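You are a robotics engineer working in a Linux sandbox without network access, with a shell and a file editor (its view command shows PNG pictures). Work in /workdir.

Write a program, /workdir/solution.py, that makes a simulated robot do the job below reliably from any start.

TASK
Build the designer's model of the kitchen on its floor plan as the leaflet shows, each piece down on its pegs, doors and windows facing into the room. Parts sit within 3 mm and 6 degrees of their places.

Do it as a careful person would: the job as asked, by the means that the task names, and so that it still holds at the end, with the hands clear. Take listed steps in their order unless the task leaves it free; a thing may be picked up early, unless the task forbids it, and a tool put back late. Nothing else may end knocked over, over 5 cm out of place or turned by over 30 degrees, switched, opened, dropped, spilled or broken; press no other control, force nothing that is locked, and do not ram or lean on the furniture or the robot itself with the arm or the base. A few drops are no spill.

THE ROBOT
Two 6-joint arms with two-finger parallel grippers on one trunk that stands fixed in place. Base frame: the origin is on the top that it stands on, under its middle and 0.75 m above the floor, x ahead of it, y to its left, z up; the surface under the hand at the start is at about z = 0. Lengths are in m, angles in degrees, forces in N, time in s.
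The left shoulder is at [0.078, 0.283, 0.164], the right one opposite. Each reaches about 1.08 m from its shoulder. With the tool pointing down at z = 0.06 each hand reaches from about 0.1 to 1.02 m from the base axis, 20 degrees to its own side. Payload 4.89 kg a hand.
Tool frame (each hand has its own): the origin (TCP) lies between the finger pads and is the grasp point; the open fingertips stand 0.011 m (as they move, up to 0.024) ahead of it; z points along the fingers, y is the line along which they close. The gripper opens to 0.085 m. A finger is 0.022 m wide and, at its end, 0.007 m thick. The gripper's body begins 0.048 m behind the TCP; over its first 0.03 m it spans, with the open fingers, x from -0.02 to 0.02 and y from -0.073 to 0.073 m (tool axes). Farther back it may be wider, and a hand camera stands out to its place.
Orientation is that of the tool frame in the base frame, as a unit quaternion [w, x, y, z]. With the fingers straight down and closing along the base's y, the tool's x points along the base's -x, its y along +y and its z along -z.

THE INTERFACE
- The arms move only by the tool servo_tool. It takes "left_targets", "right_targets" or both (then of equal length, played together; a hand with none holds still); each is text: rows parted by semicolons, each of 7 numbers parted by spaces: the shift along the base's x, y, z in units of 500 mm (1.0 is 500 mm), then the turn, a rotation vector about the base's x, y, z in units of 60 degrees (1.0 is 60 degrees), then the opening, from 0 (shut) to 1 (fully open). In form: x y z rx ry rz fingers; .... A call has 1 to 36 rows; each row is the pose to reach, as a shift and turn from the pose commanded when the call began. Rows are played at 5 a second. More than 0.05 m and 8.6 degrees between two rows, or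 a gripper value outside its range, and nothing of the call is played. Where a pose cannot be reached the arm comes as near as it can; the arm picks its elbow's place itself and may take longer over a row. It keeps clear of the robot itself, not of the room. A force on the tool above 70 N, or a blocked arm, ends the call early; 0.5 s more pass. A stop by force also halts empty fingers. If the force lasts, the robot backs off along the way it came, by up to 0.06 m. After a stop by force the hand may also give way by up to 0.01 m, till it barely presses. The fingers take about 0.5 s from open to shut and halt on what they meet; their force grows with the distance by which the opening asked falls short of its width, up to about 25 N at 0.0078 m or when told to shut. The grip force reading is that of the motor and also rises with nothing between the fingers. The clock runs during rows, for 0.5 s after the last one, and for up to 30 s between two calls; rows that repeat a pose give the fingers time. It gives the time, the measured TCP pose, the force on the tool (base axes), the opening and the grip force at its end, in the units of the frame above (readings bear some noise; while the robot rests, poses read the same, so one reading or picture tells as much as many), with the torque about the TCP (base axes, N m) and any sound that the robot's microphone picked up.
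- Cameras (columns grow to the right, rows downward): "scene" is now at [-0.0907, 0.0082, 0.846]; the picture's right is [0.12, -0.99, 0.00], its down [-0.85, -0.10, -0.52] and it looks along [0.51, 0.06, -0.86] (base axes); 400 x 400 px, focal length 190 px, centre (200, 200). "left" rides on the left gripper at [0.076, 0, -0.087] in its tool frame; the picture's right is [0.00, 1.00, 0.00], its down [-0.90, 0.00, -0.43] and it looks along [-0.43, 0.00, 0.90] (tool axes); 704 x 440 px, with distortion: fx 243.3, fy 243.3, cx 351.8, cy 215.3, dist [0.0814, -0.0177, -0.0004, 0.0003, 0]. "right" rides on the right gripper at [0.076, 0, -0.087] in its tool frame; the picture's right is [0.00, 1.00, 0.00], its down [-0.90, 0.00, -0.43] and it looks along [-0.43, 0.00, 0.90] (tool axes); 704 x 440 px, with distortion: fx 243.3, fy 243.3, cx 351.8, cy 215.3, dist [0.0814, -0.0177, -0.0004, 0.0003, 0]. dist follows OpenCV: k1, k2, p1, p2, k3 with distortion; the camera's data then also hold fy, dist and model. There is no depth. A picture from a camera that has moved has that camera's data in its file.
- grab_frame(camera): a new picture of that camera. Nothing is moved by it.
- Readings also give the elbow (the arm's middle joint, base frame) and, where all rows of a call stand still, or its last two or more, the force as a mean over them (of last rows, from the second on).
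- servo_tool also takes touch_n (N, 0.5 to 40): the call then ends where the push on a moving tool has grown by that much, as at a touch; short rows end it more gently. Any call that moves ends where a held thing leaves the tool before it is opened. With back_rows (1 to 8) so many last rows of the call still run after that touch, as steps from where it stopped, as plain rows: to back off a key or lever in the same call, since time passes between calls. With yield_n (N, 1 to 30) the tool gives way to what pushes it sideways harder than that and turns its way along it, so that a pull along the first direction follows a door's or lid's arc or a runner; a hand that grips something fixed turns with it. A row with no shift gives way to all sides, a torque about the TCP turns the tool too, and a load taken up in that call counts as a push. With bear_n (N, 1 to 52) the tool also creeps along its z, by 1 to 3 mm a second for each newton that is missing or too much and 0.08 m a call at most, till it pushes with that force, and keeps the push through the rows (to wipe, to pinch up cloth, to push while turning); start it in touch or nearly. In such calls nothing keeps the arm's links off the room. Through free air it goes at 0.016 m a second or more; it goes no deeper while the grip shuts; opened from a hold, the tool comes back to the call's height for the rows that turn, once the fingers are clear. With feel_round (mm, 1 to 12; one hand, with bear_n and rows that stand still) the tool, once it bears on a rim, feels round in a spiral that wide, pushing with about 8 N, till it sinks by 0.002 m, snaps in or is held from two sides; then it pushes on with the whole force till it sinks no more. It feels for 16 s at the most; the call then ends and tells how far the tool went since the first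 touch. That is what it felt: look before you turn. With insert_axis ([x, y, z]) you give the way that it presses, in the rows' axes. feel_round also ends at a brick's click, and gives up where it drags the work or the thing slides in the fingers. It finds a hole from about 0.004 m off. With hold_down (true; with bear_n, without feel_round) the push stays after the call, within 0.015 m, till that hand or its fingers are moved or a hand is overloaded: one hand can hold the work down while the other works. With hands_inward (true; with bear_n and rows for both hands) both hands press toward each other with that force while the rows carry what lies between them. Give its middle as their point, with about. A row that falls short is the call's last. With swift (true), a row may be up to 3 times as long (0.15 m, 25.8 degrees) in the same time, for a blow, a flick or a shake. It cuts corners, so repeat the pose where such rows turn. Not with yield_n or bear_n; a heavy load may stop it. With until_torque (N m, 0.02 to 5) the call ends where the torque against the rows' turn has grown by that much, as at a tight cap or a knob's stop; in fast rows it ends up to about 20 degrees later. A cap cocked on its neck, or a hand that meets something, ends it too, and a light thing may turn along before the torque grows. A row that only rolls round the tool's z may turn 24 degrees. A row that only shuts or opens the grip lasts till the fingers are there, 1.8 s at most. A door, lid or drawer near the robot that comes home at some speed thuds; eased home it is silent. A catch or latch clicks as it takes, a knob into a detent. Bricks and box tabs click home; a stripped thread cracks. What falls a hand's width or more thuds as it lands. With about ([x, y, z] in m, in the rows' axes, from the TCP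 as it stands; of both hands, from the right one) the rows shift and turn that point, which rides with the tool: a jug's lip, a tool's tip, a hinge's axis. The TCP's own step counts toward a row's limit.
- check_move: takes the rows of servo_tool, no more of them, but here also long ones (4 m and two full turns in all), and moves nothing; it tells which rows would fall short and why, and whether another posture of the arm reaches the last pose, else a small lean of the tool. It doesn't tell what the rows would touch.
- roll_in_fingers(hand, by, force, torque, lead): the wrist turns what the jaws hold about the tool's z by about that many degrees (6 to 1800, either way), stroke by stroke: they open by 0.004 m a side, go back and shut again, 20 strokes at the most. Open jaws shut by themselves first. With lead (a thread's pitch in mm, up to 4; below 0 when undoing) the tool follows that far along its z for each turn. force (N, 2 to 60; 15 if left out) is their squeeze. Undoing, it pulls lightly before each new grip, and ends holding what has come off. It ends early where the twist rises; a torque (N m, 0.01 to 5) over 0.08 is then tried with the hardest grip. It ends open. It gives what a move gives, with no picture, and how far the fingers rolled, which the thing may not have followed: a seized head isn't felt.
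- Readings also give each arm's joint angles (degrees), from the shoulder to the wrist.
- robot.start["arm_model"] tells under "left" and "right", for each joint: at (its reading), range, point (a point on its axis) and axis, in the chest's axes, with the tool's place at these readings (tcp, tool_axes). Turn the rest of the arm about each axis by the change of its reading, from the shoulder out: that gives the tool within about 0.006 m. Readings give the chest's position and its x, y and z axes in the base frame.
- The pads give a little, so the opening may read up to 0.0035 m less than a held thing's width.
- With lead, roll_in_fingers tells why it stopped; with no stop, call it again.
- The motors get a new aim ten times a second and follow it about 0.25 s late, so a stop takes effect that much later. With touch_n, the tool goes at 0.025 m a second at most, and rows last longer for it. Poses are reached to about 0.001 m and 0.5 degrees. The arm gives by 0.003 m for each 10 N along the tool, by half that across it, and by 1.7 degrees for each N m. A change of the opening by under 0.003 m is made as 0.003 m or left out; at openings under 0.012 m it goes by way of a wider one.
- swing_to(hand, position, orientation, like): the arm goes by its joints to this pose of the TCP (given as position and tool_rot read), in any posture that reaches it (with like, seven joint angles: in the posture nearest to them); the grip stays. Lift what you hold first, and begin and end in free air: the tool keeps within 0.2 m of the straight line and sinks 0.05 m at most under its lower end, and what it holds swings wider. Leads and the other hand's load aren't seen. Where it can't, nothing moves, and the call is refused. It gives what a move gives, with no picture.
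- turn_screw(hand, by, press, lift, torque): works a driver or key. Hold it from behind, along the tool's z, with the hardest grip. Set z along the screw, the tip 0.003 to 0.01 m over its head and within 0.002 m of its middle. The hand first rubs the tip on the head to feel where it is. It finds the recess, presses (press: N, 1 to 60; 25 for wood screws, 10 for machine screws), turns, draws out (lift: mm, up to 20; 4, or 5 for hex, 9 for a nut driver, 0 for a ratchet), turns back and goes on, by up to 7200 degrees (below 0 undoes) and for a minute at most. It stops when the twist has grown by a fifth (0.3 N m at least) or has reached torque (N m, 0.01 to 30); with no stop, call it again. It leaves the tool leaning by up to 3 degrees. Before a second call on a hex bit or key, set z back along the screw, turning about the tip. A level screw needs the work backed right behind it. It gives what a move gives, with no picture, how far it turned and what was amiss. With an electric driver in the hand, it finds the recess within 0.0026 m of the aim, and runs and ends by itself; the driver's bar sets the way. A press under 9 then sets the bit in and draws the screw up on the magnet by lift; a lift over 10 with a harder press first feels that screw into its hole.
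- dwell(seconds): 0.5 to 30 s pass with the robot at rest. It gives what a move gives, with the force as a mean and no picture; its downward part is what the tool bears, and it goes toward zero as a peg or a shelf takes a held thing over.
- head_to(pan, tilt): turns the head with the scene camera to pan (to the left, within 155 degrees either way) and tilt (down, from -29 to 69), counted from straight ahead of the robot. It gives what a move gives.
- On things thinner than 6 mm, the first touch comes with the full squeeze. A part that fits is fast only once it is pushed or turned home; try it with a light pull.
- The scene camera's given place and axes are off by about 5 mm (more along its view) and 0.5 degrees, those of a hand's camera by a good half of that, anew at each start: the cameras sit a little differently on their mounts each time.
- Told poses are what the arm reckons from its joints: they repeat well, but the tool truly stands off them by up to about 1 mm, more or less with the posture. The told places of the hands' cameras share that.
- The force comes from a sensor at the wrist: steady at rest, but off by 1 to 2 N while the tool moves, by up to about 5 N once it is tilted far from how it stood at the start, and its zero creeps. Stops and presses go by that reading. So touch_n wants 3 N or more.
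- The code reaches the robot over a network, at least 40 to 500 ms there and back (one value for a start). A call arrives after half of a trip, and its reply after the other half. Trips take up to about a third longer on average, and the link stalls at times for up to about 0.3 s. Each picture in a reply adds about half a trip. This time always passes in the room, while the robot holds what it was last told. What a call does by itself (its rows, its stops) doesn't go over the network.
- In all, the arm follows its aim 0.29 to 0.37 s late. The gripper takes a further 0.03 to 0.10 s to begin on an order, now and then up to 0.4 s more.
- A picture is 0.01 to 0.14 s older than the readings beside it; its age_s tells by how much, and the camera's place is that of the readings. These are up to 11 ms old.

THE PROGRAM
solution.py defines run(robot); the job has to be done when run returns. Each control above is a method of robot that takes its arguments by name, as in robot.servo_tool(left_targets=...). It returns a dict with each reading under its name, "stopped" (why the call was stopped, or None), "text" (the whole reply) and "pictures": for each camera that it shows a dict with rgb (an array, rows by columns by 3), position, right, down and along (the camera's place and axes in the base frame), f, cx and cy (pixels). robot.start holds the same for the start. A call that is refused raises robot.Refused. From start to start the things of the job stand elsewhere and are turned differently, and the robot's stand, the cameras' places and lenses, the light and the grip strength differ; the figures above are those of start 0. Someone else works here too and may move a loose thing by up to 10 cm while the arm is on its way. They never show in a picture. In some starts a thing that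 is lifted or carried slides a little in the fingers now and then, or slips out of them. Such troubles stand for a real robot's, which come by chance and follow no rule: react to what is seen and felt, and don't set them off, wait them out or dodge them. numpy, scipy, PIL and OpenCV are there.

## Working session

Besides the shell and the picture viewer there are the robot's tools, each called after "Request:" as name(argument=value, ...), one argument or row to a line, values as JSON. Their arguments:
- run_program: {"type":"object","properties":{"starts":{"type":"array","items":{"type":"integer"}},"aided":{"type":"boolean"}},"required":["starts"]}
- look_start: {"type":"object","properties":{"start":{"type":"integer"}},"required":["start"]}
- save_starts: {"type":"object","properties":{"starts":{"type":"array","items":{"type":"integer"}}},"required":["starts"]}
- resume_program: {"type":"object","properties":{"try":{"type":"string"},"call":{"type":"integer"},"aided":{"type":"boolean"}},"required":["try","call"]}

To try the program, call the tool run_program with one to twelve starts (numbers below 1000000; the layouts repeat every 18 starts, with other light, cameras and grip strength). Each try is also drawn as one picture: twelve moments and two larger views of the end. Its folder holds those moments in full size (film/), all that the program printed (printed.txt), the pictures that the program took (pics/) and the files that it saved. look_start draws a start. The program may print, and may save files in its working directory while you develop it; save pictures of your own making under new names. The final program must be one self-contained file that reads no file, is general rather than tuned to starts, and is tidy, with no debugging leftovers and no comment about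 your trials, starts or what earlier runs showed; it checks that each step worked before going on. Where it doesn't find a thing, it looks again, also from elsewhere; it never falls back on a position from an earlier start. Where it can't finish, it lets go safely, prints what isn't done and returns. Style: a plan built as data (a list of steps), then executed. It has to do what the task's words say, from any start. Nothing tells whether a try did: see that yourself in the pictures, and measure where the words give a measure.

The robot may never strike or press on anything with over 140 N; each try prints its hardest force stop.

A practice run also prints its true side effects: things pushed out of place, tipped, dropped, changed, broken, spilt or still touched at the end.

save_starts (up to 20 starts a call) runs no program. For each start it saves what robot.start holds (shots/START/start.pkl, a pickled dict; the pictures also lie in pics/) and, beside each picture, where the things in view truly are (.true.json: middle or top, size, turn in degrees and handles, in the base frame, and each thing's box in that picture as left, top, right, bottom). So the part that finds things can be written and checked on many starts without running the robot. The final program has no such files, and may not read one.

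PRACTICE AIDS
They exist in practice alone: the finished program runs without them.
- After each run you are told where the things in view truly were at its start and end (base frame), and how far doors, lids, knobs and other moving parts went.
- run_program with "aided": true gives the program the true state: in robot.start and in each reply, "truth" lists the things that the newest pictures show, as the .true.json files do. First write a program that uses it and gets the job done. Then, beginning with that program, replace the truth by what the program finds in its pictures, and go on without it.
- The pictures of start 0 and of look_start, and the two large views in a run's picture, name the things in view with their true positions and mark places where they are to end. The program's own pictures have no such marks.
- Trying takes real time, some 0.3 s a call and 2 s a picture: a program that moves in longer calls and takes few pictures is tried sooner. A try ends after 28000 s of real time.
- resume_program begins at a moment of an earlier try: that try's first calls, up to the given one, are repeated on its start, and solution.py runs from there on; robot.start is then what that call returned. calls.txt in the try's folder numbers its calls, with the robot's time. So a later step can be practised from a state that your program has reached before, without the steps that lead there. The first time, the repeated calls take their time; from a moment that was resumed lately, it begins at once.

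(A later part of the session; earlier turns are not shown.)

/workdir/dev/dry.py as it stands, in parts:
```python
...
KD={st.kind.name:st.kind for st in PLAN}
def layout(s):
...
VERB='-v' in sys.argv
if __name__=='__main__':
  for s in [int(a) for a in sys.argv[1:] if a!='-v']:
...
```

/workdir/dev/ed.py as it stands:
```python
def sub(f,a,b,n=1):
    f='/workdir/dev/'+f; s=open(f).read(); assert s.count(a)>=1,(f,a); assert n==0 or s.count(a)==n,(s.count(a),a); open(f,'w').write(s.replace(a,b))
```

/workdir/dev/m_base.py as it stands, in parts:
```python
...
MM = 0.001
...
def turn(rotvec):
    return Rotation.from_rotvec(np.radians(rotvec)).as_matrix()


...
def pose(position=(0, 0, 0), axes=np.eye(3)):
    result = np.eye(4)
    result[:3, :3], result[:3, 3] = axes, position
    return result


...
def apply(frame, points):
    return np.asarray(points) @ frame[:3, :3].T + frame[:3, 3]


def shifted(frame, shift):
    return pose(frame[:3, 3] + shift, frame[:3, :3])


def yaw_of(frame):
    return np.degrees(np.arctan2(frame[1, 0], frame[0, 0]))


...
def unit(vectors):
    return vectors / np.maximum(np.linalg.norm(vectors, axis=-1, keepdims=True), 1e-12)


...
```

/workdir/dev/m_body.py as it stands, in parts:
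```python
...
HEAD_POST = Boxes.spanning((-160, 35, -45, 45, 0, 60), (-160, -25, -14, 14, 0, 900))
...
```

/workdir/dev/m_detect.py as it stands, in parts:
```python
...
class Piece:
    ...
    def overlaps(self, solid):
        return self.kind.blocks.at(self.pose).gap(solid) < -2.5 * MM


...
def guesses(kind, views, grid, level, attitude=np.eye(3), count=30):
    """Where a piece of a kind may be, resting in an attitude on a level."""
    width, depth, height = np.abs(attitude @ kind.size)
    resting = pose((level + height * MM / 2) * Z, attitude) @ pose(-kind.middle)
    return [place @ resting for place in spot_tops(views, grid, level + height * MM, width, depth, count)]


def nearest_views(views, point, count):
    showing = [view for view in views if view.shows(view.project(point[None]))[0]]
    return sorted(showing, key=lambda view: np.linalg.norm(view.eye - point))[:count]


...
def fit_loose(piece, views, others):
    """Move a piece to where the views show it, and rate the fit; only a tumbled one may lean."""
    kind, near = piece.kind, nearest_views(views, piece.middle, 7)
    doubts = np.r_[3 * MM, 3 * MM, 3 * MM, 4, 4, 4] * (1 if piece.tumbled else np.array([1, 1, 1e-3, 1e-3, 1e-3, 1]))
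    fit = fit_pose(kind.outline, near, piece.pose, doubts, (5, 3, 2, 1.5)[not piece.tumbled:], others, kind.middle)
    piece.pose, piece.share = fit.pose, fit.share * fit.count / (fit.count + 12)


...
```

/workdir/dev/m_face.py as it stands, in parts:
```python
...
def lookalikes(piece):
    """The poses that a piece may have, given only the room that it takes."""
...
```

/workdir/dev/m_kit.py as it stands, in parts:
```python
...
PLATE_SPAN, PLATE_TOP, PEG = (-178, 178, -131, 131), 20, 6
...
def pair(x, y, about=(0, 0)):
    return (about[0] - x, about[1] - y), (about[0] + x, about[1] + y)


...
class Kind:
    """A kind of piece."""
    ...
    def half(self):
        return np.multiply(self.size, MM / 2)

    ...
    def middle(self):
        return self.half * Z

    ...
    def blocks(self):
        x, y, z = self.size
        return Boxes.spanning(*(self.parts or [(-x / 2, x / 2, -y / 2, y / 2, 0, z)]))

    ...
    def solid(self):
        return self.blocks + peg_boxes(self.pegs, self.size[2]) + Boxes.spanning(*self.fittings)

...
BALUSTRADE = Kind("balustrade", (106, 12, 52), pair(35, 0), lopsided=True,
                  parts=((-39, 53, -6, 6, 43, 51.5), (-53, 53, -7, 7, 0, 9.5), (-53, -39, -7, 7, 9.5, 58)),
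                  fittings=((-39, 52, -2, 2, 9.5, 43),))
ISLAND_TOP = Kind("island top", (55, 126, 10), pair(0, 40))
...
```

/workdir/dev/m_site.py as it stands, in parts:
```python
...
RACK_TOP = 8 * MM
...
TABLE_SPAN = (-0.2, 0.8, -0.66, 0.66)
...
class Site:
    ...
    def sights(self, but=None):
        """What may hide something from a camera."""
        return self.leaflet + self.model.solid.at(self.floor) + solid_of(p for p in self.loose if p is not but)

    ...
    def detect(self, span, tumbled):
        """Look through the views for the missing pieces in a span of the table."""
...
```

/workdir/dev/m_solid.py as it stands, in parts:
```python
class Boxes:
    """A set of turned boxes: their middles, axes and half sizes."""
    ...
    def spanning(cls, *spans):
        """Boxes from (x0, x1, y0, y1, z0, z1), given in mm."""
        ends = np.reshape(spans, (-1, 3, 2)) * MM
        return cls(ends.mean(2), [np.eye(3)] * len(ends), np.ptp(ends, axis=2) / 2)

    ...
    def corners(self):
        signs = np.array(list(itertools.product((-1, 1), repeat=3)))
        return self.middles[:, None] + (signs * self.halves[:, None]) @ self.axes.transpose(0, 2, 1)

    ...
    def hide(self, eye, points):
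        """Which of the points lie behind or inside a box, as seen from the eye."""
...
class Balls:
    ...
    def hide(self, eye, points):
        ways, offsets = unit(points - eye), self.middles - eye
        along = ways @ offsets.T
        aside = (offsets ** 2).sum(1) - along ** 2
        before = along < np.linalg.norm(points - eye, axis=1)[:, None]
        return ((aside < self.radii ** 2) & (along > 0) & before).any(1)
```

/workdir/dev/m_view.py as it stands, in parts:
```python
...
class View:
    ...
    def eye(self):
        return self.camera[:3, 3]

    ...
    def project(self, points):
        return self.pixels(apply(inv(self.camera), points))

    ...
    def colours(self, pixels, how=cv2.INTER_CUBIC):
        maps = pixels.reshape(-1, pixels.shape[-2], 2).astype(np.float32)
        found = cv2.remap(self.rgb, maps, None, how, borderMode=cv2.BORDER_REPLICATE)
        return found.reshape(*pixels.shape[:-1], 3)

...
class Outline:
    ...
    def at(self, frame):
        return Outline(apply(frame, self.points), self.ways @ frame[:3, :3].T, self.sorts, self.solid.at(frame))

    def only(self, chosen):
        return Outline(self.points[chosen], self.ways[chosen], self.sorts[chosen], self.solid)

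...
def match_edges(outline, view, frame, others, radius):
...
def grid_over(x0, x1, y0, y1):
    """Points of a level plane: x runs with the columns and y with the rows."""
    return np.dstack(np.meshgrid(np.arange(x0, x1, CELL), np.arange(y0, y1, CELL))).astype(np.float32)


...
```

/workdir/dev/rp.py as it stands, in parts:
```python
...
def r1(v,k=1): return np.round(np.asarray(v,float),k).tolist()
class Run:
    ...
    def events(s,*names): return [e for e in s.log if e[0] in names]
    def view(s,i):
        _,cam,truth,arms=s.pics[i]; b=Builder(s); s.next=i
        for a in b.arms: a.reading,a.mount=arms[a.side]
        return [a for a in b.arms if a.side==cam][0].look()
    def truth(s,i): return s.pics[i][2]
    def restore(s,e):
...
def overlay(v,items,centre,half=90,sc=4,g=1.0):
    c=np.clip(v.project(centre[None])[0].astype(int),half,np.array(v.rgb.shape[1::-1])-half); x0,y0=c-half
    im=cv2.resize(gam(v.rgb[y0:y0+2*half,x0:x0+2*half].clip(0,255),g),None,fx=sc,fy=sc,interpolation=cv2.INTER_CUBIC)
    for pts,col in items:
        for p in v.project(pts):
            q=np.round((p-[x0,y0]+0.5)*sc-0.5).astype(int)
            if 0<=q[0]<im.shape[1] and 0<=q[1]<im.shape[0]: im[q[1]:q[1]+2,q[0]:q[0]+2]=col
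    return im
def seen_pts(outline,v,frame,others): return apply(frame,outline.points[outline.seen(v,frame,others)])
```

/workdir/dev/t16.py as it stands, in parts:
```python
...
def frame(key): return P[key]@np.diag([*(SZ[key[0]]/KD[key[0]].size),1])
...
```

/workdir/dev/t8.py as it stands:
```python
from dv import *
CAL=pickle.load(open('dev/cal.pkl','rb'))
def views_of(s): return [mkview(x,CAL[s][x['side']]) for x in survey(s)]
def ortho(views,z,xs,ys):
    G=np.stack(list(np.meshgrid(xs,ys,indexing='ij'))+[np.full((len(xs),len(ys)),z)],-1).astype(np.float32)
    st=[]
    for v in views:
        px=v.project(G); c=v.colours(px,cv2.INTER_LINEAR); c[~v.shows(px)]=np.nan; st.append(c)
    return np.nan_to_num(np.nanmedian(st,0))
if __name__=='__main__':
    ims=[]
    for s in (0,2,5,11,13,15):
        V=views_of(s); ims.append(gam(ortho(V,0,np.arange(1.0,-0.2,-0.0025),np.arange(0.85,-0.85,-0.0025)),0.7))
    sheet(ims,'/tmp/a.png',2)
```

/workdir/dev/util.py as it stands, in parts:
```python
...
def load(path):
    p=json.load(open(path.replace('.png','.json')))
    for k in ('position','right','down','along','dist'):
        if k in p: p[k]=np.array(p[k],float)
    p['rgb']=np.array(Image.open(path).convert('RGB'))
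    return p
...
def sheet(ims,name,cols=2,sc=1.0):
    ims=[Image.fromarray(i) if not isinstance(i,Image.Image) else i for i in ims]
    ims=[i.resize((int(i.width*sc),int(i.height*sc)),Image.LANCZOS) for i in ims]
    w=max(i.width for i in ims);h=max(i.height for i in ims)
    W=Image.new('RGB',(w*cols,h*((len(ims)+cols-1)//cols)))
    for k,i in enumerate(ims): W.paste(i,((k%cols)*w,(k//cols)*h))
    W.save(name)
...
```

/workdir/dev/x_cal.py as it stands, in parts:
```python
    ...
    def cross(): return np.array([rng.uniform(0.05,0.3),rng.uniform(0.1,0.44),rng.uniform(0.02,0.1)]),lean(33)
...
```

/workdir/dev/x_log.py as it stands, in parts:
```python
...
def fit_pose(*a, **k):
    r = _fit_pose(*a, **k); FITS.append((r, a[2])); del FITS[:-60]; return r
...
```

```bash
cd /workdir; cat > dev/t40.py <<'E'
from dry import *
def known(s): return layout(s)
def report(site,K):
    line=[]
    for k in K:
        m=[p for p in site.loose if p.kind is k.kind and np.linalg.norm(p.middle-k.middle)<0.006]
        if not m:
            d=[p for p in site.doubtful if p.kind is k.kind and np.linalg.norm(p.middle-k.middle)<0.006]
            line.append('MISS %s %s %s'%(k.kind.name,k.middle.round(2),[(site.doubtful.index(p),round(p.share,2)) for p in d[:1]]))
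        elif m[0].share<0.7: line.append('%s:%d'%(k.kind.name[:5],m[0].share*100))
    for p in site.loose:
        if not any(p.kind is k.kind and np.linalg.norm(p.middle-k.middle)<0.006 for k in K): line.append('FALSE %s %s %.2f'%(p.kind.name,p.middle.round(2),p.share))
    return line
if __name__=='__main__':
  for s in map(int,sys.argv[1:]):
    t0=time.time(); site=Site(CAL[s]['F'],CAL[s]['B'],views_of(s)); site.detect(TABLE_SPAN,False)
    print(s,round(time.time()-t0),'|'.join(report(site,known(s))),'doubt',[(p.kind.name[:5],int(p.share*100)) for p in site.doubtful[:3]],flush=True)
E
(python dev/t40.py 0 1 2 3 4 5 6 7 8 > /tmp/e0.txt & python dev/t40.py 9 10 11 12 13 14 15 16 17 > /tmp/e1.txt; wait); cat /tmp/e0.txt /tmp/e1.txt
```

```text
0 57 fridg:69|china:69 doubt [('patio', 66), ('islan', 66), ('patio', 61)]
1 65  doubt [('windo', 65), ('patio', 59), ('patio', 58)]
2 74 MISS pantry [0.25 0.15 0.03] [] doubt [('hutch', 69), ('patio', 64), ('patio', 63)]
3 60 balus:69|crown:63 doubt [('patio', 69), ('islan', 67), ('micro', 62)]
4 60 crown:67|balus:63 doubt [('islan', 63), ('pantr', 60), ('micro', 59)]
5 53 pedal:68|crown:68|balus:68|islan:67|sink :66|MISS pantry [ 0.36 -0.58  0.06] [] doubt [('fridg', 69), ('crown', 63), ('micro', 57)]
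6 62  doubt [('windo', 66), ('knee ', 66), ('patio', 60)]
7 60 balus:64 doubt [('islan', 70), ('patio', 67), ('islan', 63)]
8 61 balus:58 doubt [('windo', 67), ('micro', 58), ('patio', 58)]
9 67  doubt [('windo', 66), ('patio', 66), ('micro', 63)]
10 60 micro:66 doubt [('patio', 57), ('beadb', 51), ('crown', 51)]
11 66 MISS crown molding [-0.04 -0.3   0.01] [] doubt [('islan', 69), ('windo', 69), ('pantr', 66)]
12 64 china:68|balus:66|crown:63 doubt [('micro', 67), ('patio', 62), ('pantr', 57)]
13 65  doubt [('islan', 61), ('islan', 56), ('arch', 55)]
14 45 sink :66|balus:65|islan:64|sink :69 doubt [('micro', 54), ('islan', 45), ('arch', 45)]
15 62  doubt [('patio', 61), ('micro', 58), ('islan', 57)]
16 58 sink :69|islan:66|pantr:65|balus:63|knee :63|china:60|MISS window wall [ 0.36 -0.42  0.06] [(2, np.float64(0.58))] doubt [('micro', 65), ('hutch', 60), ('windo', 57)]
17 59  doubt [('patio', 59), ('islan', 58), ('micro', 57)]
```

```bash
cd /workdir; cat >> dev/t40.py <<'E'
    pickle.dump(([(p.kind.name,p.pose,p.share) for p in site.loose],[(p.kind.name,p.pose,p.share) for p in site.doubtful]),open(f'dev/det{s}.pkl','wb'))
E
(python dev/t40.py 0 1 2 3 4 5 6 7 8 > /tmp/e0.txt & python dev/t40.py 9 10 11 12 13 14 15 16 17 > /tmp/e1.txt; wait)
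```

```text
Still running in the background as job /tmp/bash_jobs.1000/98b0e51aa8d5 (pid 5040).
```

```bash
cd /workdir; cat > dev/t41.py <<'E'
from dry import *
def measures(p,views,others):
    out=[]
    near=nearest_views(views,p.middle,7); O=p.kind.outline
    H={k:[] for k in range(5)}; per=[]
    for v in near:
        m=match_edges(O,v,p.pose,others,1.5)
        if not m: continue
        pts=apply(p.pose,O.points[m.index]); px=v.project(pts)
        steps=np.arange(-9,9.01,0.5); lines=px[:,None]+steps[:,None]*m.normals[:,None]; sw=(m.normals[:,::-1]*[1,-1])[:,None]
        prof=sum(v.colours(lines+s*sw) for s in (-1,0,1))/3
        st=np.sqrt(((2*ndimage.gaussian_filter1d(prof,1.3,axis=1,order=1))**2).mean(2))
        hit=m.hits
        H[0].append(hit)
        H[1].append(hit&(m.strength>0.8*st[:,np.abs(steps)<=4].max(1)))
        H[2].append(hit&(m.strength>2*np.median(st[:,np.abs(steps)<=7],axis=1)))
        H[3].append(hit&(m.strength>5))
        H[4].append(hit&(m.strength>3*np.percentile(st[:,np.abs(steps)<=7],25,axis=1)))
    if not H[0]: return np.zeros(6)
    n=sum(len(h) for h in H[0])
    return np.r_[[np.concatenate(H[k]).mean()*n/(n+12) for k in range(5)],n]
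if __name__=='__main__':
  T,F=[],[]
  for s in range(18):
    V=views_of(s); site=Site(CAL[s]['F'],CAL[s]['B'],V); L,D=pickle.load(open(f'dev/det{s}.pkl','rb')); K=layout(s)
    site.loose=[Piece(KD[n],p,sh) for n,p,sh in L]
    for p in site.loose: T.append((s,p.kind.name,p.middle,measures(p,V,site.sights(p))))
    for n,p,sh in D:
        p=Piece(KD[n],p,sh); real=any(k.kind is p.kind and np.linalg.norm(k.middle-p.middle)<0.006 for k in K)
        (T if real else F).append((s,n,p.middle,measures(p,V,site.sights())))
  pickle.dump((T,F),open('/tmp/tf.pkl','wb'))
  for k in range(5):
    print(k,'true low',[(t[0],t[1][:5],int(t[3][k]*100)) for t in sorted(T,key=lambda t:t[3][k])[:12]])
    print('  false high',[(t[0],t[1][:8],r1(t[2][:2],2),int(t[3][k]*100)) for t in sorted(F,key=lambda t:-t[3][k])[:10]])
E
sed -i 's/^from dry import \*/from dry import *\nfrom rp import r1/' dev/t41.py; sleep 60; cat /tmp/bash_jobs.1000/98b0e51aa8d5/rc; python dev/t41.py
```

```text
0
0 true low [(16, 'windo', 57), (8, 'balus', 59), (16, 'china', 59), (16, 'knee ', 63), (3, 'crown', 63), (4, 'balus', 63), (16, 'balus', 63), (12, 'crown', 63), (14, 'islan', 64), (7, 'balus', 64), (14, 'balus', 65), (16, 'pantr', 65)]
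  false high [(11, 'window w', [0.31, -0.52], 75), (1, 'patio do', [0.33, 0.51], 70), (7, 'island t', [0.36, -0.39], 70), (11, 'island t', [0.4, 0.42], 70), (3, 'patio do', [0.33, -0.42], 69), (2, 'hutch wa', [0.37, -0.36], 69), (5, 'fridge c', [-0.11, 0.07], 68), (12, 'microwav', [-0.08, 0.08], 67), (3, 'island t', [-0.02, 0.65], 67), (7, 'patio do', [0.31, -0.41], 67)]
1 true low [(16, 'china', 46), (16, 'balus', 47), (5, 'balus', 47), (8, 'balus', 49), (6, 'balus', 50), (4, 'balus', 50), (3, 'balus', 51), (13, 'balus', 52), (7, 'balus', 52), (14, 'balus', 52), (16, 'islan', 52), (16, 'windo', 52)]
  false high [(5, 'fridge c', [-0.11, 0.07], 64), (16, 'microwav', [-0.12, 0.15], 62), (0, 'island t', [0.53, -0.42], 61), (11, 'hutch wa', [0.47, 0.66], 60), (1, 'patio do', [0.33, 0.51], 60), (3, 'patio do', [0.33, -0.42], 58), (7, 'patio do', [0.31, -0.41], 58), (11, 'island t', [0.4, 0.42], 58), (11, 'arch', [0.36, 0.43], 57), (4, 'pantry', [0.51, 0.65], 57)]
2 true low [(16, 'china', 47), (16, 'balus', 48), (3, 'balus', 49), (14, 'balus', 50), (8, 'balus', 50), (4, 'balus', 50), (10, 'micro', 52), (7, 'balus', 53), (16, 'windo', 53), (12, 'balus', 54), (5, 'balus', 55), (16, 'islan', 55)]
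  false high [(0, 'island t', [0.53, -0.42], 65), (5, 'fridge c', [-0.11, 0.07], 64), (11, 'hutch wa', [0.47, 0.66], 62), (2, 'hutch wa', [0.37, -0.36], 59), (11, 'arch', [0.36, 0.43], 58), (1, 'patio do', [0.33, 0.51], 57), (11, 'island t', [0.4, 0.42], 57), (0, 'island t', [0.41, -0.42], 57), (6, 'patio do', [0.39, -0.5], 56), (7, 'island t', [0.03, 0.65], 55)]
3 true low [(10, 'micro', 51), (16, 'china', 52), (16, 'windo', 53), (16, 'knee ', 53), (8, 'balus', 56), (14, 'islan', 58), (16, 'islan', 58), (16, 'balus', 58), (4, 'balus', 58), (12, 'micro', 59), (7, 'balus', 60), (16, 'pantr', 61)]
  false high [(0, 'island t', [0.53, -0.42], 65), (5, 'fridge c', [-0.11, 0.07], 65), (11, 'hutch wa', [0.47, 0.66], 62), (11, 'island t', [0.4, 0.42], 58), (0, 'island t', [0.41, -0.42], 58), (6, 'patio do', [0.39, -0.5], 57), (2, 'hutch wa', [0.37, -0.36], 56), (4, 'pantry', [0.51, 0.65], 56), (9, 'microwav', [-0.08, 0.08], 56), (12, 'microwav', [-0.08, 0.08], 55)]
4 true low [(14, 'balus', 51), (16, 'china', 52), (16, 'balus', 52), (8, 'balus', 52), (3, 'balus', 52), (4, 'balus', 54), (10, 'micro', 54), (16, 'windo', 55), (12, 'balus', 57), (7, 'balus', 57), (5, 'balus', 58), (16, 'islan', 59)]
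  false high [(5, 'fridge c', [-0.11, 0.07], 66), (0, 'island t', [0.53, -0.42], 65), (11, 'hutch wa', [0.47, 0.66], 64), (1, 'patio do', [0.33, 0.51], 63), (2, 'hutch wa', [0.37, -0.36], 62), (11, 'arch', [0.36, 0.43], 61), (11, 'island t', [0.4, 0.42], 60), (7, 'island t', [0.03, 0.65], 59), (0, 'island t', [0.41, -0.42], 57), (6, 'patio do', [0.39, -0.5], 57)]
```

```bash
cd /workdir; cat > dev/t42.py <<'E'
from dry import *
from rp import r1
def measures(p,views,others):
    near=nearest_views(views,p.middle,7); O=p.kind.outline
    ax=np.abs(O.ways).argmax(1); rel=O.points-p.kind.middle
    key=np.array([a*4+2*(r[(a+1)%3]>0)+(r[(a+2)%3]>0) for a,r in zip(ax,rel)])
    I,H,H2=[],[],[]
    for v in near:
        m=match_edges(O,v,p.pose,others,1.5)
        if not m: continue
        m2=match_edges(O,v,p.pose,others,5)
        I.append(m.index);H.append(m.hits);H2.append(m2.hits)
    if not I: return np.zeros(6)
    I=np.concatenate(I); out=[]
    for h in (H,H2):
        h=np.concatenate(h); n=np.bincount(key[I],minlength=12); k=np.bincount(key[I],h,minlength=12); rate=(k+1)/(n+3); ok=n>=6
        top=np.bincount(key,(O.points[:,2]>p.kind.half[2])&(ax<2),minlength=12)>0
        f=len(I)/(len(I)+12)
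        out+=[h.mean()*f,rate[ok].mean() if ok.any() else 0,0.5*h.mean()*f+0.5*rate[top].min()]
    return np.array(out)
if __name__=='__main__':
  T,F=[],[]
  for s in range(18):
    V=views_of(s); site=Site(CAL[s]['F'],CAL[s]['B'],V); L,D=pickle.load(open(f'dev/det{s}.pkl','rb')); K=layout(s)
    site.loose=[Piece(KD[n],p,sh) for n,p,sh in L]
    for p in site.loose:
        T.append((s,p.kind.name,p.middle,measures(p,V,site.sights(p))))
        if p.kind.racked:
            x, y = (127, 26) if p.kind.size[0] > p.kind.size[1] else (26, 127)
            site.racks += Boxes.spanning((-x, x, -y, y, -RACK_TOP / MM, PEG)).at(p.pose)
    for n,p,sh in D:
        p=Piece(KD[n],p,sh); real=any(k.kind is p.kind and np.linalg.norm(k.middle-p.middle)<0.006 for k in K)
        if not real and (p.overlaps(site.racks+HEAD_POST) or p.kind.blocks.at(p.pose).corners()[...,0].min()<-0.125): continue
        (T if real else F).append((s,n,p.middle,measures(p,V,site.sights())))
  for k in range(6):
    print(k,'true low',' '.join('%d%s:%d'%(t[0],t[1][:5],int(t[3][k]*100)) for t in sorted(T,key=lambda t:t[3][k])[:14]))
    print('  false high',' '.join('%d%s%s:%d'%(t[0],t[1][:8],r1(t[2][:2],2),int(t[3][k]*100)) for t in sorted(F,key=lambda t:-t[3][k])[:10]))
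E
python dev/t42.py
```

```text
0 true low 16windo:57 8balus:59 16china:59 16knee :63 3crown:63 4balus:63 16balus:63 12crown:63 14islan:64 7balus:64 14balus:65 16pantr:65 16islan:65 5sink :66
  false high 12microwav[-0.08, 0.08]:67 3island t[-0.02, 0.65]:67 6knee wal[0.49, -0.28]:66 11pantry[0.45, -0.47]:66 11hutch wa[0.47, 0.66]:65 5crown mo[0.73, 0.08]:63 7island t[0.03, 0.65]:63 9microwav[-0.08, 0.08]:63 3microwav[-0.08, 0.08]:61 2island t[0.01, 0.65]:61
1 true low 16windo:52 4balus:52 16balus:54 8balus:57 16china:58 16pantr:58 3balus:59 10balus:59 5arch:60 10micro:61 12balus:62 16patio:62 16knee :62 7balus:63
  false high 5crown mo[0.73, 0.08]:71 3island t[-0.02, 0.65]:67 2island t[0.01, 0.65]:66 7island t[0.03, 0.65]:65 1island t[0.01, 0.64]:62 11pantry[0.45, -0.47]:62 15island t[0.01, 0.64]:61 3island t[0.01, 0.65]:61 4beadboar[0.06, 0.53]:61 9island t[0.01, 0.65]:61
2 true low 16windo:31 10micro:38 10balus:41 8balus:41 4balus:43 3crown:44 4crown:44 14islan:44 14hutch:46 14sink :46 14balus:46 5arch:46 12balus:47 3balus:48
  false high 15microwav[0.31, 0.4]:55 4beadboar[0.06, 0.53]:55 8microwav[0.11, 0.59]:54 17fridge c[-0.05, 0.07]:54 8beadboar[0.06, 0.53]:53 9microwav[-0.08, 0.08]:53 11pantry[0.45, -0.47]:53 13island t[0.32, 0.15]:53 1china cu[0.31, 0.26]:52 12microwav[-0.08, 0.08]:52
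3 true low 16china:50 8balus:53 16windo:54 5balus:54 7balus:54 16balus:55 6balus:56 17balus:56 5pedal:57 4balus:58 16islan:58 16pantr:58 12crown:60 9balus:60
  false high 11hutch wa[0.47, 0.66]:62 2island t[0.01, 0.65]:60 4pantry[0.51, 0.65]:58 11pantry[0.45, -0.47]:58 17island t[0.01, 0.65]:56 7island t[0.03, 0.65]:56 4fridge[0.59, 0.61]:56 0island t[0.01, 0.64]:55 15island t[0.01, 0.64]:55 2knee wal[0.37, 0.64]:55
4 true low 16windo:46 16balus:46 4balus:47 16china:49 8balus:50 10balus:50 17balus:51 7balus:52 9balus:53 3balus:53 12balus:53 0balus:54 16patio:54 6balus:54
  false high 2island t[0.01, 0.65]:65 0island t[0.01, 0.64]:61 3island t[0.01, 0.65]:60 17island t[0.01, 0.65]:60 1island t[0.01, 0.64]:60 7island t[0.03, 0.65]:59 9island t[0.01, 0.65]:59 15island t[0.01, 0.64]:59 8island t[0.01, 0.65]:58 5island t[0.2, -0.5]:57
5 true low 16windo:29 10balus:33 10micro:36 13balus:36 8balus:37 5balus:39 4balus:40 5arch:40 7balus:41 3balus:43 4crown:43 14islan:44 6balus:44 3crown:44
  false high 15microwav[0.31, 0.4]:49 11pantry[0.45, -0.47]:49 4beadboar[0.06, 0.53]:47 2island t[0.01, 0.65]:46 17fridge[0.52, 0.61]:45 17island t[0.01, 0.65]:45 7island t[0.03, 0.65]:44 0island t[0.01, 0.64]:44 15island t[0.01, 0.64]:44 12pedal bi[0.12, 0.59]:44
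```

```bash
cd /workdir; cat > dev/t43.py <<'E'
from dry import *
from rp import r1,Run
rng=np.random.default_rng(0)
def glance(p,v,others,frame):
    return fit_pose(p.kind.outline,[v],frame,(2*MM,2*MM,MM,.2,.2,2),(4,2.5,1.5),others,p.kind.middle)
def rival(p,v,others,frame):
    c=apply(frame,p.kind.middle); grid=grid_over(c[0]-0.18,c[0]+0.18,c[1]-0.18,c[1]+0.18); best=0
    G=[g for g in guesses(p.kind,[v],grid,frame[2,3],count=12) if np.linalg.norm(g[:2,3]-frame[:2,3])>0.005 and not Piece(p.kind,g).overlaps(others)]
    for g in G[:6]:
        f=glance(p,v,others,g)
        if np.linalg.norm(f.pose[:2,3]-frame[:2,3])>0.004: best=max(best,f.share*f.count/(f.count+12))
    return best
R=[]
def test(site,v,tag):
    for p in site.loose:
        d=np.linalg.norm(p.middle-v.eye)
        if d<0.34 and nearest_views([v],p.middle,1):
            o=site.sights(p); f=glance(p,v,o,p.pose)
            if f.count<20: continue
            sh=rng.uniform(0.01,0.1)*turn(rng.uniform(0,360)*Z)@X; q=shifted(p.pose,sh); g=glance(p,v,o,q)
            ok=not Piece(p.kind,q).overlaps(o) and g.count>=20
            R.append((tag,p.kind.name,d,f.count,f.share,rival(p,v,o,p.pose) if f.share<0.75 else 0,g.share if ok else -1,rival(p,v,o,q) if ok else -1))
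for s in map(int,sys.argv[1:]):
    if s<0:
        r=Run('014_start0')
        for e in r.events('confirm'):
            b=r.restore(e); test(b.site,r.view(e[1]['pic']),-1)
        continue
    V=views_of(s); site=Site(CAL[s]['F'],CAL[s]['B'],V); L,D=pickle.load(open(f'dev/det{s}.pkl','rb'))
    site.loose=[Piece(KD[n],p,sh) for n,p,sh in L]
    for v in V: test(site,v,s)
pickle.dump(R,open('/tmp/R%s.pkl'%sys.argv[1],'wb'))
E
(python dev/t43.py -1 3 5 8 & python dev/t43.py 16 14 12 4; wait); python - <<'E'
import pickle,numpy as np
R=pickle.load(open('/tmp/R-1.pkl','rb'))+pickle.load(open('/tmp/R16.pkl','rb'))
print(len(R)); 
print('true low',[(r[0],r[1][:6],round(r[2],2),r[3],int(r[4]*100),int(r[5]*100)) for r in sorted(R,key=lambda r:r[4])[:16]])
print('true rival',[(r[0],r[1][:6],round(r[2],2),r[3],int(r[4]*100),int(r[5]*100)) for r in sorted(R,key=lambda r:r[4]-r[5])[:16]])
M=[r for r in R if r[6]>=0]; a=np.array([r[6:8] for r in M]); print(len(M),np.percentile(a[:,0],[10,50,75,90,97]),np.percentile(a[:,1]-a[:,0],[3,10,25,50]))
for t,m in ((0.35,0.12),(0.4,0.12),(0.45,0.1),(0.3,0.15)): print(t,m,'false',np.mean([r[4]<t or r[5]>r[4]+m for r in R]),'caught',np.mean((a[:,0]<t)|(a[:,1]>a[:,0]+m)))
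E
```

```text
Traceback (most recent call last):
  File "/workdir/dev/t43.py", line 27, in <module>
    b=r.restore(e); test(b.site,r.view(e[1]['pic']),-1)
                                ~~~~~~^^^^^^^^^^^^^
  File "/workdir/dev/rp.py", line 17, in view
    return [a for a in b.arms if a.side==cam][0].look()
           ~~~~~~~~~~~~~~~~~~~~~~~~~~~~~~~~~~~~~~~~~~^^
  File "/workdir/dev/dry.py", line 27, in look
    v=Dummy(); v.eye=apply(self.tool,CAMERA_AT); self.robot.t+=0.5; return v
                                                 ^^^^^^^^^^^^
AttributeError: 'Run' object has no attribute 't'
Traceback (most recent call last):
  File "<stdin>", line 2, in <module>
FileNotFoundError: [Errno 2] No such file or directory: '/tmp/R-1.pkl'
```

```bash
cd /workdir; sed -i 's/^from dry import \*/import dv; _look=dv.Arm.look; _note=dv.Site.note\nfrom dry import *\nArm.look=_look; Site.note=_note/' dev/t43.py; python dev/t43.py -1 3 5 8; python - <<'E'
import pickle,numpy as np
R=pickle.load(open('/tmp/R-1.pkl','rb'))+pickle.load(open('/tmp/R16.pkl','rb'))
print(len(R)); 
print('true low',[(r[0],r[1][:6],round(float(r[2]),2),r[3],int(r[4]*100),int(r[5]*100)) for r in sorted(R,key=lambda r:r[4])[:16]])
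print('true rival',[(r[0],r[1][:6],round(float(r[2]),2),r[3],int(r[4]*100),int(r[5]*100)) for r in sorted(R,key=lambda r:r[4]-r[5])[:16]])
M=[r for r in R if r[6]>=0]; a=np.array([r[6:8] for r in M]); print(len(M),np.percentile(a[:,0],[10,50,75,90,97]),np.percentile(a[:,1]-a[:,0],[3,10,25,50]))
for t,m in ((0.35,0.12),(0.4,0.12),(0.45,0.1),(0.3,0.15)): print(t,m,'false',np.mean([r[4]<t or r[5]>r[4]+m for r in R]),'caught',np.mean((a[:,0]<t)|(a[:,1]>a[:,0]+m)))
E
```

```text
85
true low [(-1, 'balust', 0.29, 107, 35, 0), (-1, 'balust', 0.24, 184, 36, 43), (-1, 'crown ', 0.31, 114, 61, 60), (-1, 'crown ', 0.16, 107, 61, 52), (-1, 'crown ', 0.16, 116, 63, 54), (-1, 'crown ', 0.33, 189, 67, 57), (3, 'drawer', 0.33, 124, 70, 0), (-1, 'balust', 0.32, 270, 74, 39), (-1, 'sink u', 0.27, 189, 74, 41), (-1, 'china ', 0.17, 80, 75, 0), (-1, 'balust', 0.22, 270, 75, 0), (-1, 'china ', 0.28, 81, 75, 0), (4, 'beadbo', 0.33, 95, 77, 0), (-1, 'balust', 0.29, 268, 78, 0), (-1, 'pantry', 0.21, 102, 79, 0), (-1, 'sink u', 0.33, 190, 79, 0)]
true rival [(-1, 'balust', 0.24, 184, 36, 43), (-1, 'crown ', 0.31, 114, 61, 60), (-1, 'crown ', 0.16, 107, 61, 52), (-1, 'crown ', 0.16, 116, 63, 54), (-1, 'crown ', 0.33, 189, 67, 57), (-1, 'sink u', 0.27, 189, 74, 41), (-1, 'balust', 0.32, 270, 74, 39), (-1, 'balust', 0.29, 107, 35, 0), (3, 'drawer', 0.33, 124, 70, 0), (-1, 'china ', 0.17, 80, 75, 0), (-1, 'balust', 0.22, 270, 75, 0), (-1, 'china ', 0.28, 81, 75, 0), (4, 'beadbo', 0.33, 95, 77, 0), (-1, 'balust', 0.29, 268, 78, 0), (-1, 'pantry', 0.21, 102, 79, 0), (-1, 'sink u', 0.33, 190, 79, 0)]
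59 [0.11747531 0.29032258 0.40127306 0.49541532 0.58186879] [0.07877656 0.20504523 0.31324121 0.52114924]
0.35 0.12 false 0.0 caught 0.9661016949152542
0.4 0.12 false 0.023529411764705882 caught 0.9661016949152542
0.45 0.1 false 0.023529411764705882 caught 0.9661016949152542
0.3 0.15 false 0.0 caught 0.9491525423728814
```

```bash
cd /workdir; cat > dev/t44.py <<'E'
from rp import *
r=Run('014_start0'); b=r.restore(r.events('confirm')[0]); p=[q for q in b.site.loose if q.kind is BALUSTRADE][0]
V=nearest_views([r.view(i) for i in range(len(r.pics)) if np.linalg.norm(np.array(r.pics[i][3][r.pics[i][1]][0][r.pics[i][1]+'_position'])-p.middle)<0.3],p.middle,6)
oth=b.site.sights(p); ims=[]
for fr in lookalikes(p):
    f=fit_pose(p.kind.outline,V,fr,(2*MM,2*MM,MM,.2,.2,2),(4,2.5,1.5),oth,p.kind.middle); print(f.share,yaw_of(f.pose))
    if not ims or f.share>best.share: best=f; ims=[1]
ims=[overlay(v,[(seen_pts(p.kind.outline,v,best.pose,oth),(0,255,255))],p.middle,75,4,0.6) for v in V]
sheet(ims,'/tmp/a.png',3)
E
python dev/t44.py
```

```text
0.6730937773882559 99.54580222599384
0.7327971403038427 -80.38841355864771
```

View /tmp/a.png

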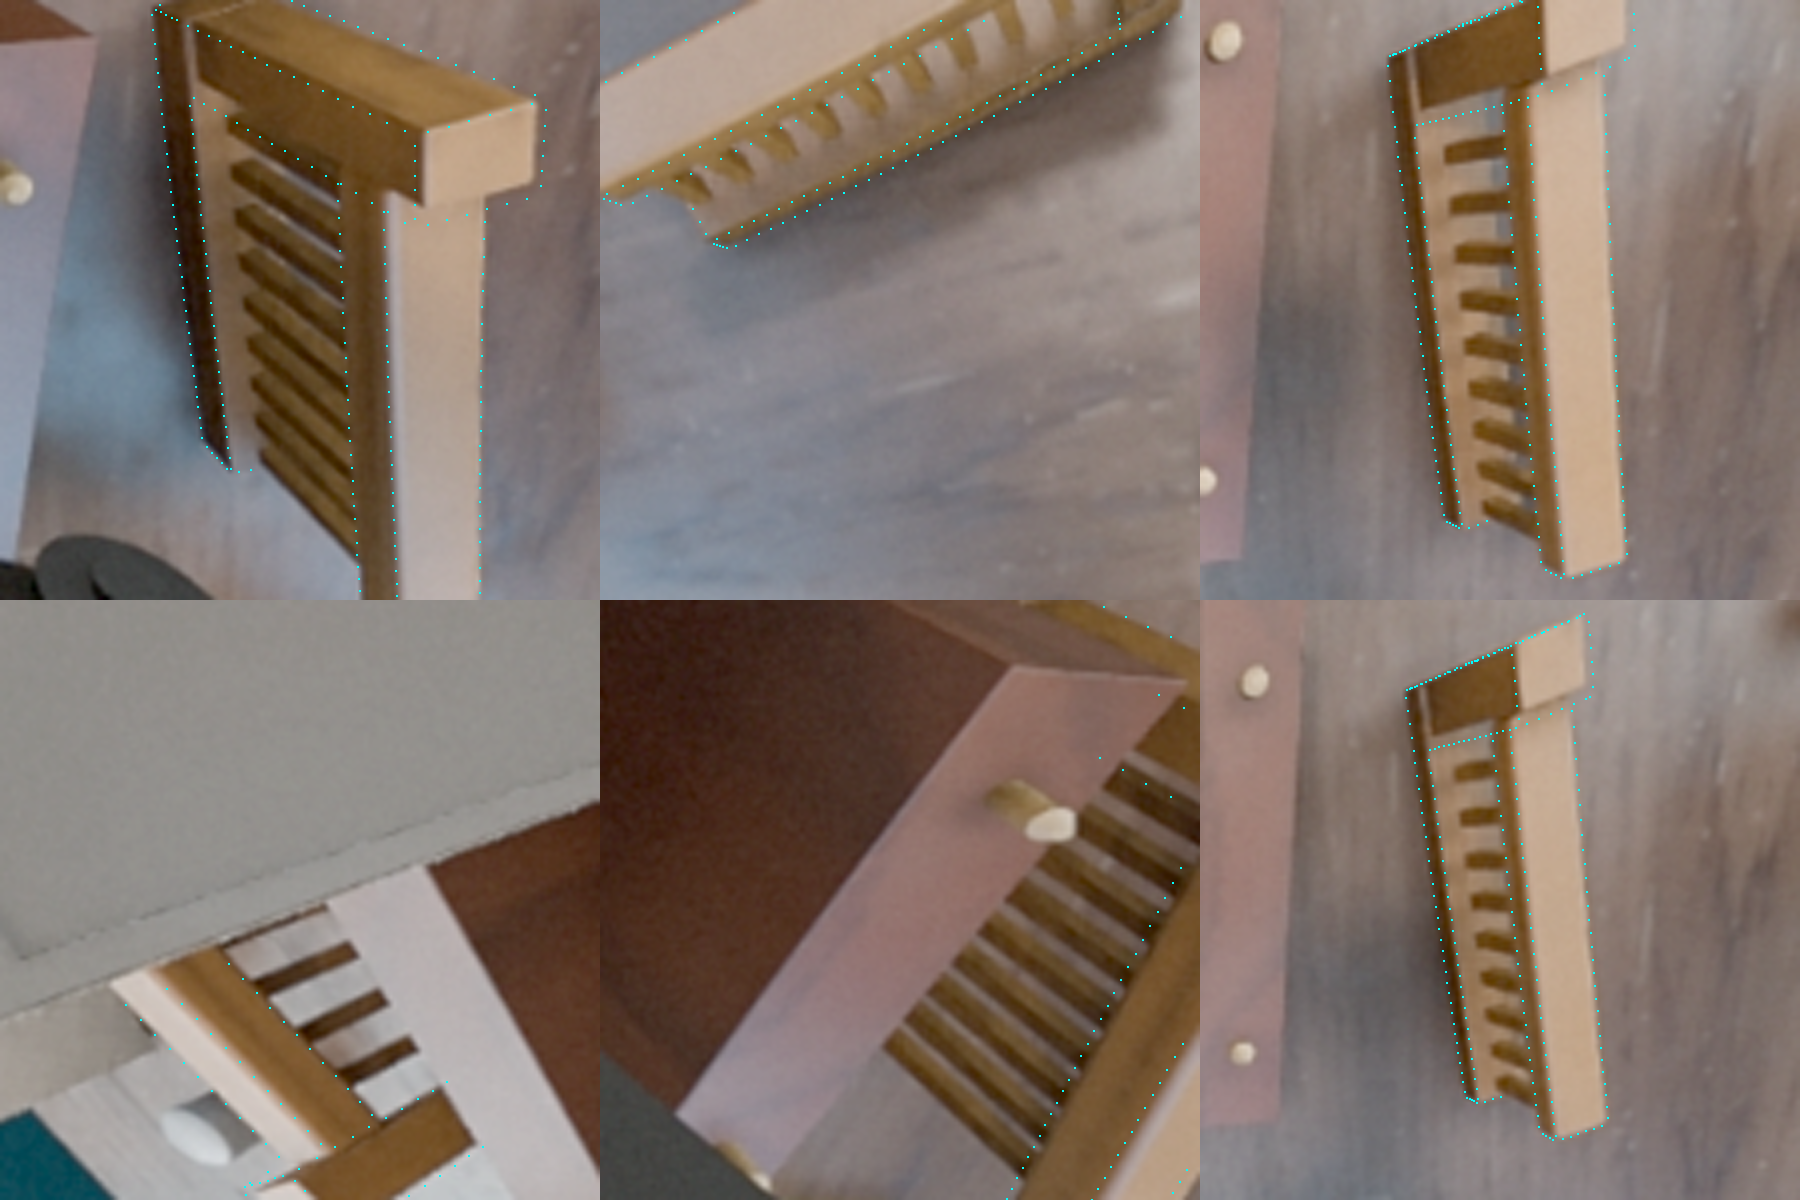

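```bash
cd /workdir; cat >> dev/t44.py <<'E'
names='px0 px1 pw ph rw rz0 rz1 rx1 sw sh sx0 sx1'.split()
x=np.array([-53,-41,6,57,6,43,51.5,53,7,9.5,-53,53.])
def kind(x):
    px0,px1,pw,ph,rw,rz0,rz1,rx1,sw,sh,sx0,sx1=x
    return Kind('b',(106,12,52),pair(35,0),lopsided=True,parts=((px1,rx1,-rw,rw,rz0,rz1),(sx0,sx1,-sw,sw,0,sh),(px0,px1,-pw,pw,sh,ph)),fittings=((px1,52,-2,2,sh,rz0),))
V=[V[i] for i in (0,1,2,5)]+nearest_views([r.view(i) for i in range(20)],p.middle,3)
fr=[fit_pose(kind(x).outline,[v],best.pose,(MM,MM,.5*MM,.1,.1,.5),(3,2,1.5),oth,p.kind.middle).pose for v in V]
def score(x):
    O=kind(x).outline; s=n=0
    for v,f in zip(V,fr):
        m=match_edges(O,v,f,oth,2); s+=(np.exp(-m.misses**2/0.8)*np.minimum(m.strength/6,1)).sum(); n+=len(m.index)
    return s/n
for it in range(4):
    for k in range(len(x)):
        c=[x+d*np.eye(len(x))[k] for d in (-1,-.5,-.25,0,.25,.5,1)]; x=c[int(np.argmax([score(q) for q in c]))]
    fr=[fit_pose(kind(x).outline,[v],f,(MM,MM,.3*MM,.1,.1,.5),(2,1.5),oth,p.kind.middle).pose for v,f in zip(V,fr)]
    print(round(score(x),3),dict(zip(names,x.tolist())))
ims=[overlay(v,[(seen_pts(kind(x).outline,v,f,oth),(0,255,255))],p.middle,100,3,0.6) for v,f in zip(V,fr)][:6]
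sheet(ims,'/tmp/a.png',3,0.8)
print([t for t in r.truth(5) or [] if 'balu' in t['name']],[t for i in range(20) for t in r.truth(i) or [] if 'balu' in t['name']][:1])
E
python dev/t44.py
```

```text
0.6730937773882559 99.54580222599384
0.7327971403038427 -80.38841355864771
0.831 {'px0': -53.0, 'px1': -41.25, 'pw': 5.75, 'ph': 57.5, 'rw': 5.75, 'rz0': 42.5, 'rz1': 51.5, 'rx1': 52.75, 'sw': 7.0, 'sh': 9.5, 'sx0': -53.0, 'sx1': 53.0}
0.834 {'px0': -53.0, 'px1': -41.25, 'pw': 5.75, 'ph': 57.75, 'rw': 5.75, 'rz0': 42.5, 'rz1': 51.5, 'rx1': 52.75, 'sw': 7.0, 'sh': 9.5, 'sx0': -53.0, 'sx1': 52.5}
0.836 {'px0': -53.0, 'px1': -41.25, 'pw': 5.75, 'ph': 57.75, 'rw': 5.75, 'rz0': 42.75, 'rz1': 51.5, 'rx1': 52.75, 'sw': 7.0, 'sh': 9.5, 'sx0': -53.0, 'sx1': 52.5}
0.836 {'px0': -53.0, 'px1': -41.25, 'pw': 5.75, 'ph': 57.75, 'rw': 5.75, 'rz0': 42.75, 'rz1': 51.5, 'rx1': 52.75, 'sw': 7.0, 'sh': 9.5, 'sx0': -53.0, 'sx1': 52.5}
[] []
```

View /tmp/a.png

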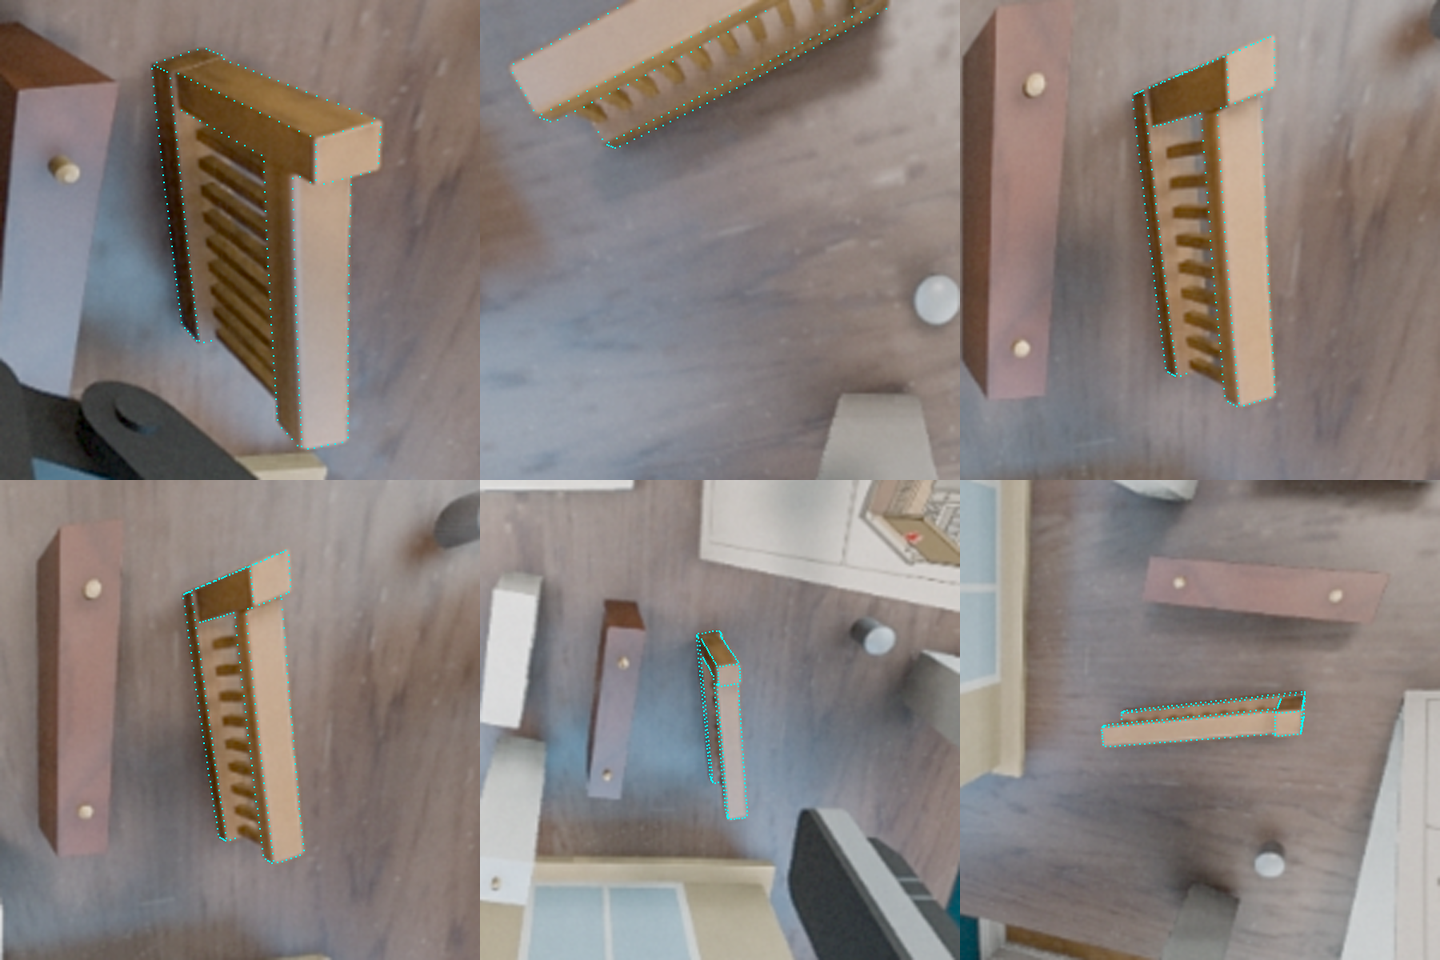

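```bash
cd /workdir; cd dev; python - <<'E'
from ed import sub
sub('m_kit.py','''parts=((-39, 53, -6, 6, 43, 51.5), (-53, 53, -7, 7, 0, 9.5), (-53, -39, -7, 7, 9.5, 58)),
                  fittings=((-39, 52, -2, 2, 9.5, 43),))''','''parts=((-41, 53, -6, 6, 43, 51.5), (-53, 53, -7, 7, 0, 9.5), (-53, -41, -6, 6, 9.5, 58)),
                  fittings=((-41, 52, -2, 2, 9.5, 43),))''')
s=open('t42.py').read()
a=s.index('def measures'); b=s.index("if __name__")
s=s[:a]+'''def measures(p,views,others):
    near=nearest_views(views,p.middle,7); O=p.kind.outline; out=[]
    H=[[] for _ in range(6)]
    for v in near:
        pts=apply(p.pose,O.points); rays=pts-v.eye; n=unit(np.cross(rays,O.ways@p.pose[:3,:3].T))*0.5*MM
        B=p.kind.solid.at(p.pose)
        sil=B.hide(v.eye,v.eye+3*(rays+n))!=B.hide(v.eye,v.eye+3*(rays-n))
        S=O.only(sil)
        for k,rad in enumerate((1.5,3,5)):
            m=match_edges(S,v,p.pose,others,rad)
            if m: H[k].append(m.hits); H[3+k].append(m.hits&(m.strength>4))
    if not H[0]: return np.zeros(6)
    H=[np.concatenate(h) for h in H]
    return np.array([h.sum()/(len(h)+10) for h in H])
'''+s[b:]
s=s.replace("for p in site.loose:\n","for p in site.loose:\n        if p.kind is BALUSTRADE:\n            Q=[Piece(BALUSTRADE,f) for f in lookalikes(p)]; [fit_loose(q,V,site.sights(p)) for q in Q]; p.pose=max(Q,key=lambda q:q.share).pose\n")
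open('t45.py','w').write(s)
E
cd ..; python dev/t45.py
```

```text
0 true low 3pedal:48 5pedal:55 16windo:55 14islan:58 12crown:59 16islan:61 5sink :61 14sink :62 14pedal:62 16knee :62 9pedal:63 10micro:63 16pantr:64 17crown:64
  false high 6knee wal[0.49, -0.28]:69 11hutch wa[0.47, 0.66]:65 2knee wal[0.37, 0.64]:63 4pantry[0.51, 0.65]:63 5crown mo[0.73, 0.08]:63 3microwav[-0.08, 0.08]:63 12microwav[-0.08, 0.08]:62 14microwav[-0.08, 0.08]:61 4beadboar[0.07, 0.53]:60 4microwav[-0.08, 0.08]:60
1 true low 5pedal:46 3pedal:47 16windo:53 16islan:56 14islan:57 12crown:57 17crown:58 16balus:58 0china:60 9pedal:60 8sink :60 5sink :60 16pantr:61 16knee :61
  false high 11hutch wa[0.47, 0.66]:64 2knee wal[0.37, 0.64]:63 4pantry[0.51, 0.65]:63 5crown mo[0.73, 0.08]:63 14microwav[-0.08, 0.08]:61 12microwav[-0.08, 0.08]:60 4microwav[-0.08, 0.08]:60 3microwav[-0.08, 0.08]:59 15microwav[0.31, 0.4]:59 4beadboar[0.07, 0.53]:58
2 true low 5pedal:40 3pedal:46 16windo:51 16islan:51 6crown:54 8sink :54 16balus:55 17crown:55 9pedal:55 12crown:55 16china:56 14islan:57 0china:57 2pedal:58
  false high 11hutch wa[0.47, 0.66]:64 5crown mo[0.73, 0.08]:63 14microwav[-0.08, 0.08]:61 4pantry[0.51, 0.65]:61 4microwav[-0.08, 0.08]:58 2knee wal[0.37, 0.64]:57 12microwav[-0.08, 0.08]:57 3microwav[-0.08, 0.08]:57 7island t[0.03, 0.65]:56 9microwav[-0.08, 0.08]:55
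3 true low 3pedal:42 16windo:51 5pedal:53 16islan:53 14islan:54 10micro:54 12micro:55 16knee :55 0micro:58 12crown:59 0china:59 16china:59 5sink :60 16pantr:61
  false high 11hutch wa[0.47, 0.66]:62 4pantry[0.51, 0.65]:61 6knee wal[0.49, -0.28]:59 3microwav[-0.08, 0.08]:59 14microwav[-0.08, 0.08]:58 12microwav[-0.08, 0.08]:57 5crown mo[0.73, 0.08]:57 5microwav[-0.08, 0.07]:57 4microwav[-0.08, 0.08]:57 0pantry[0.51, 0.64]:56
4 true low 3pedal:42 5pedal:46 16islan:50 16windo:50 0micro:53 12micro:53 10micro:54 14islan:54 16knee :55 12crown:57 16balus:58 0china:58 17crown:58 16china:58
  false high 11hutch wa[0.47, 0.66]:62 4pantry[0.51, 0.65]:61 14microwav[-0.08, 0.08]:58 5crown mo[0.73, 0.08]:57 3microwav[-0.08, 0.08]:57 4microwav[-0.08, 0.08]:57 12microwav[-0.08, 0.08]:56 5microwav[-0.08, 0.07]:54 9microwav[-0.08, 0.08]:53 7island t[0.03, 0.65]:51
5 true low 5pedal:40 3pedal:42 16islan:47 16windo:48 0micro:49 12micro:52 14islan:54 10micro:54 6crown:54 8sink :54 16china:54 16knee :54 16balus:55 17crown:55
  false high 11hutch wa[0.47, 0.66]:62 4pantry[0.51, 0.65]:60 14microwav[-0.08, 0.08]:58 5crown mo[0.73, 0.08]:57 4microwav[-0.08, 0.08]:56 3microwav[-0.08, 0.08]:54 12microwav[-0.08, 0.08]:54 9microwav[-0.08, 0.08]:52 7island t[0.03, 0.65]:51 2knee wal[0.37, 0.64]:50
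```

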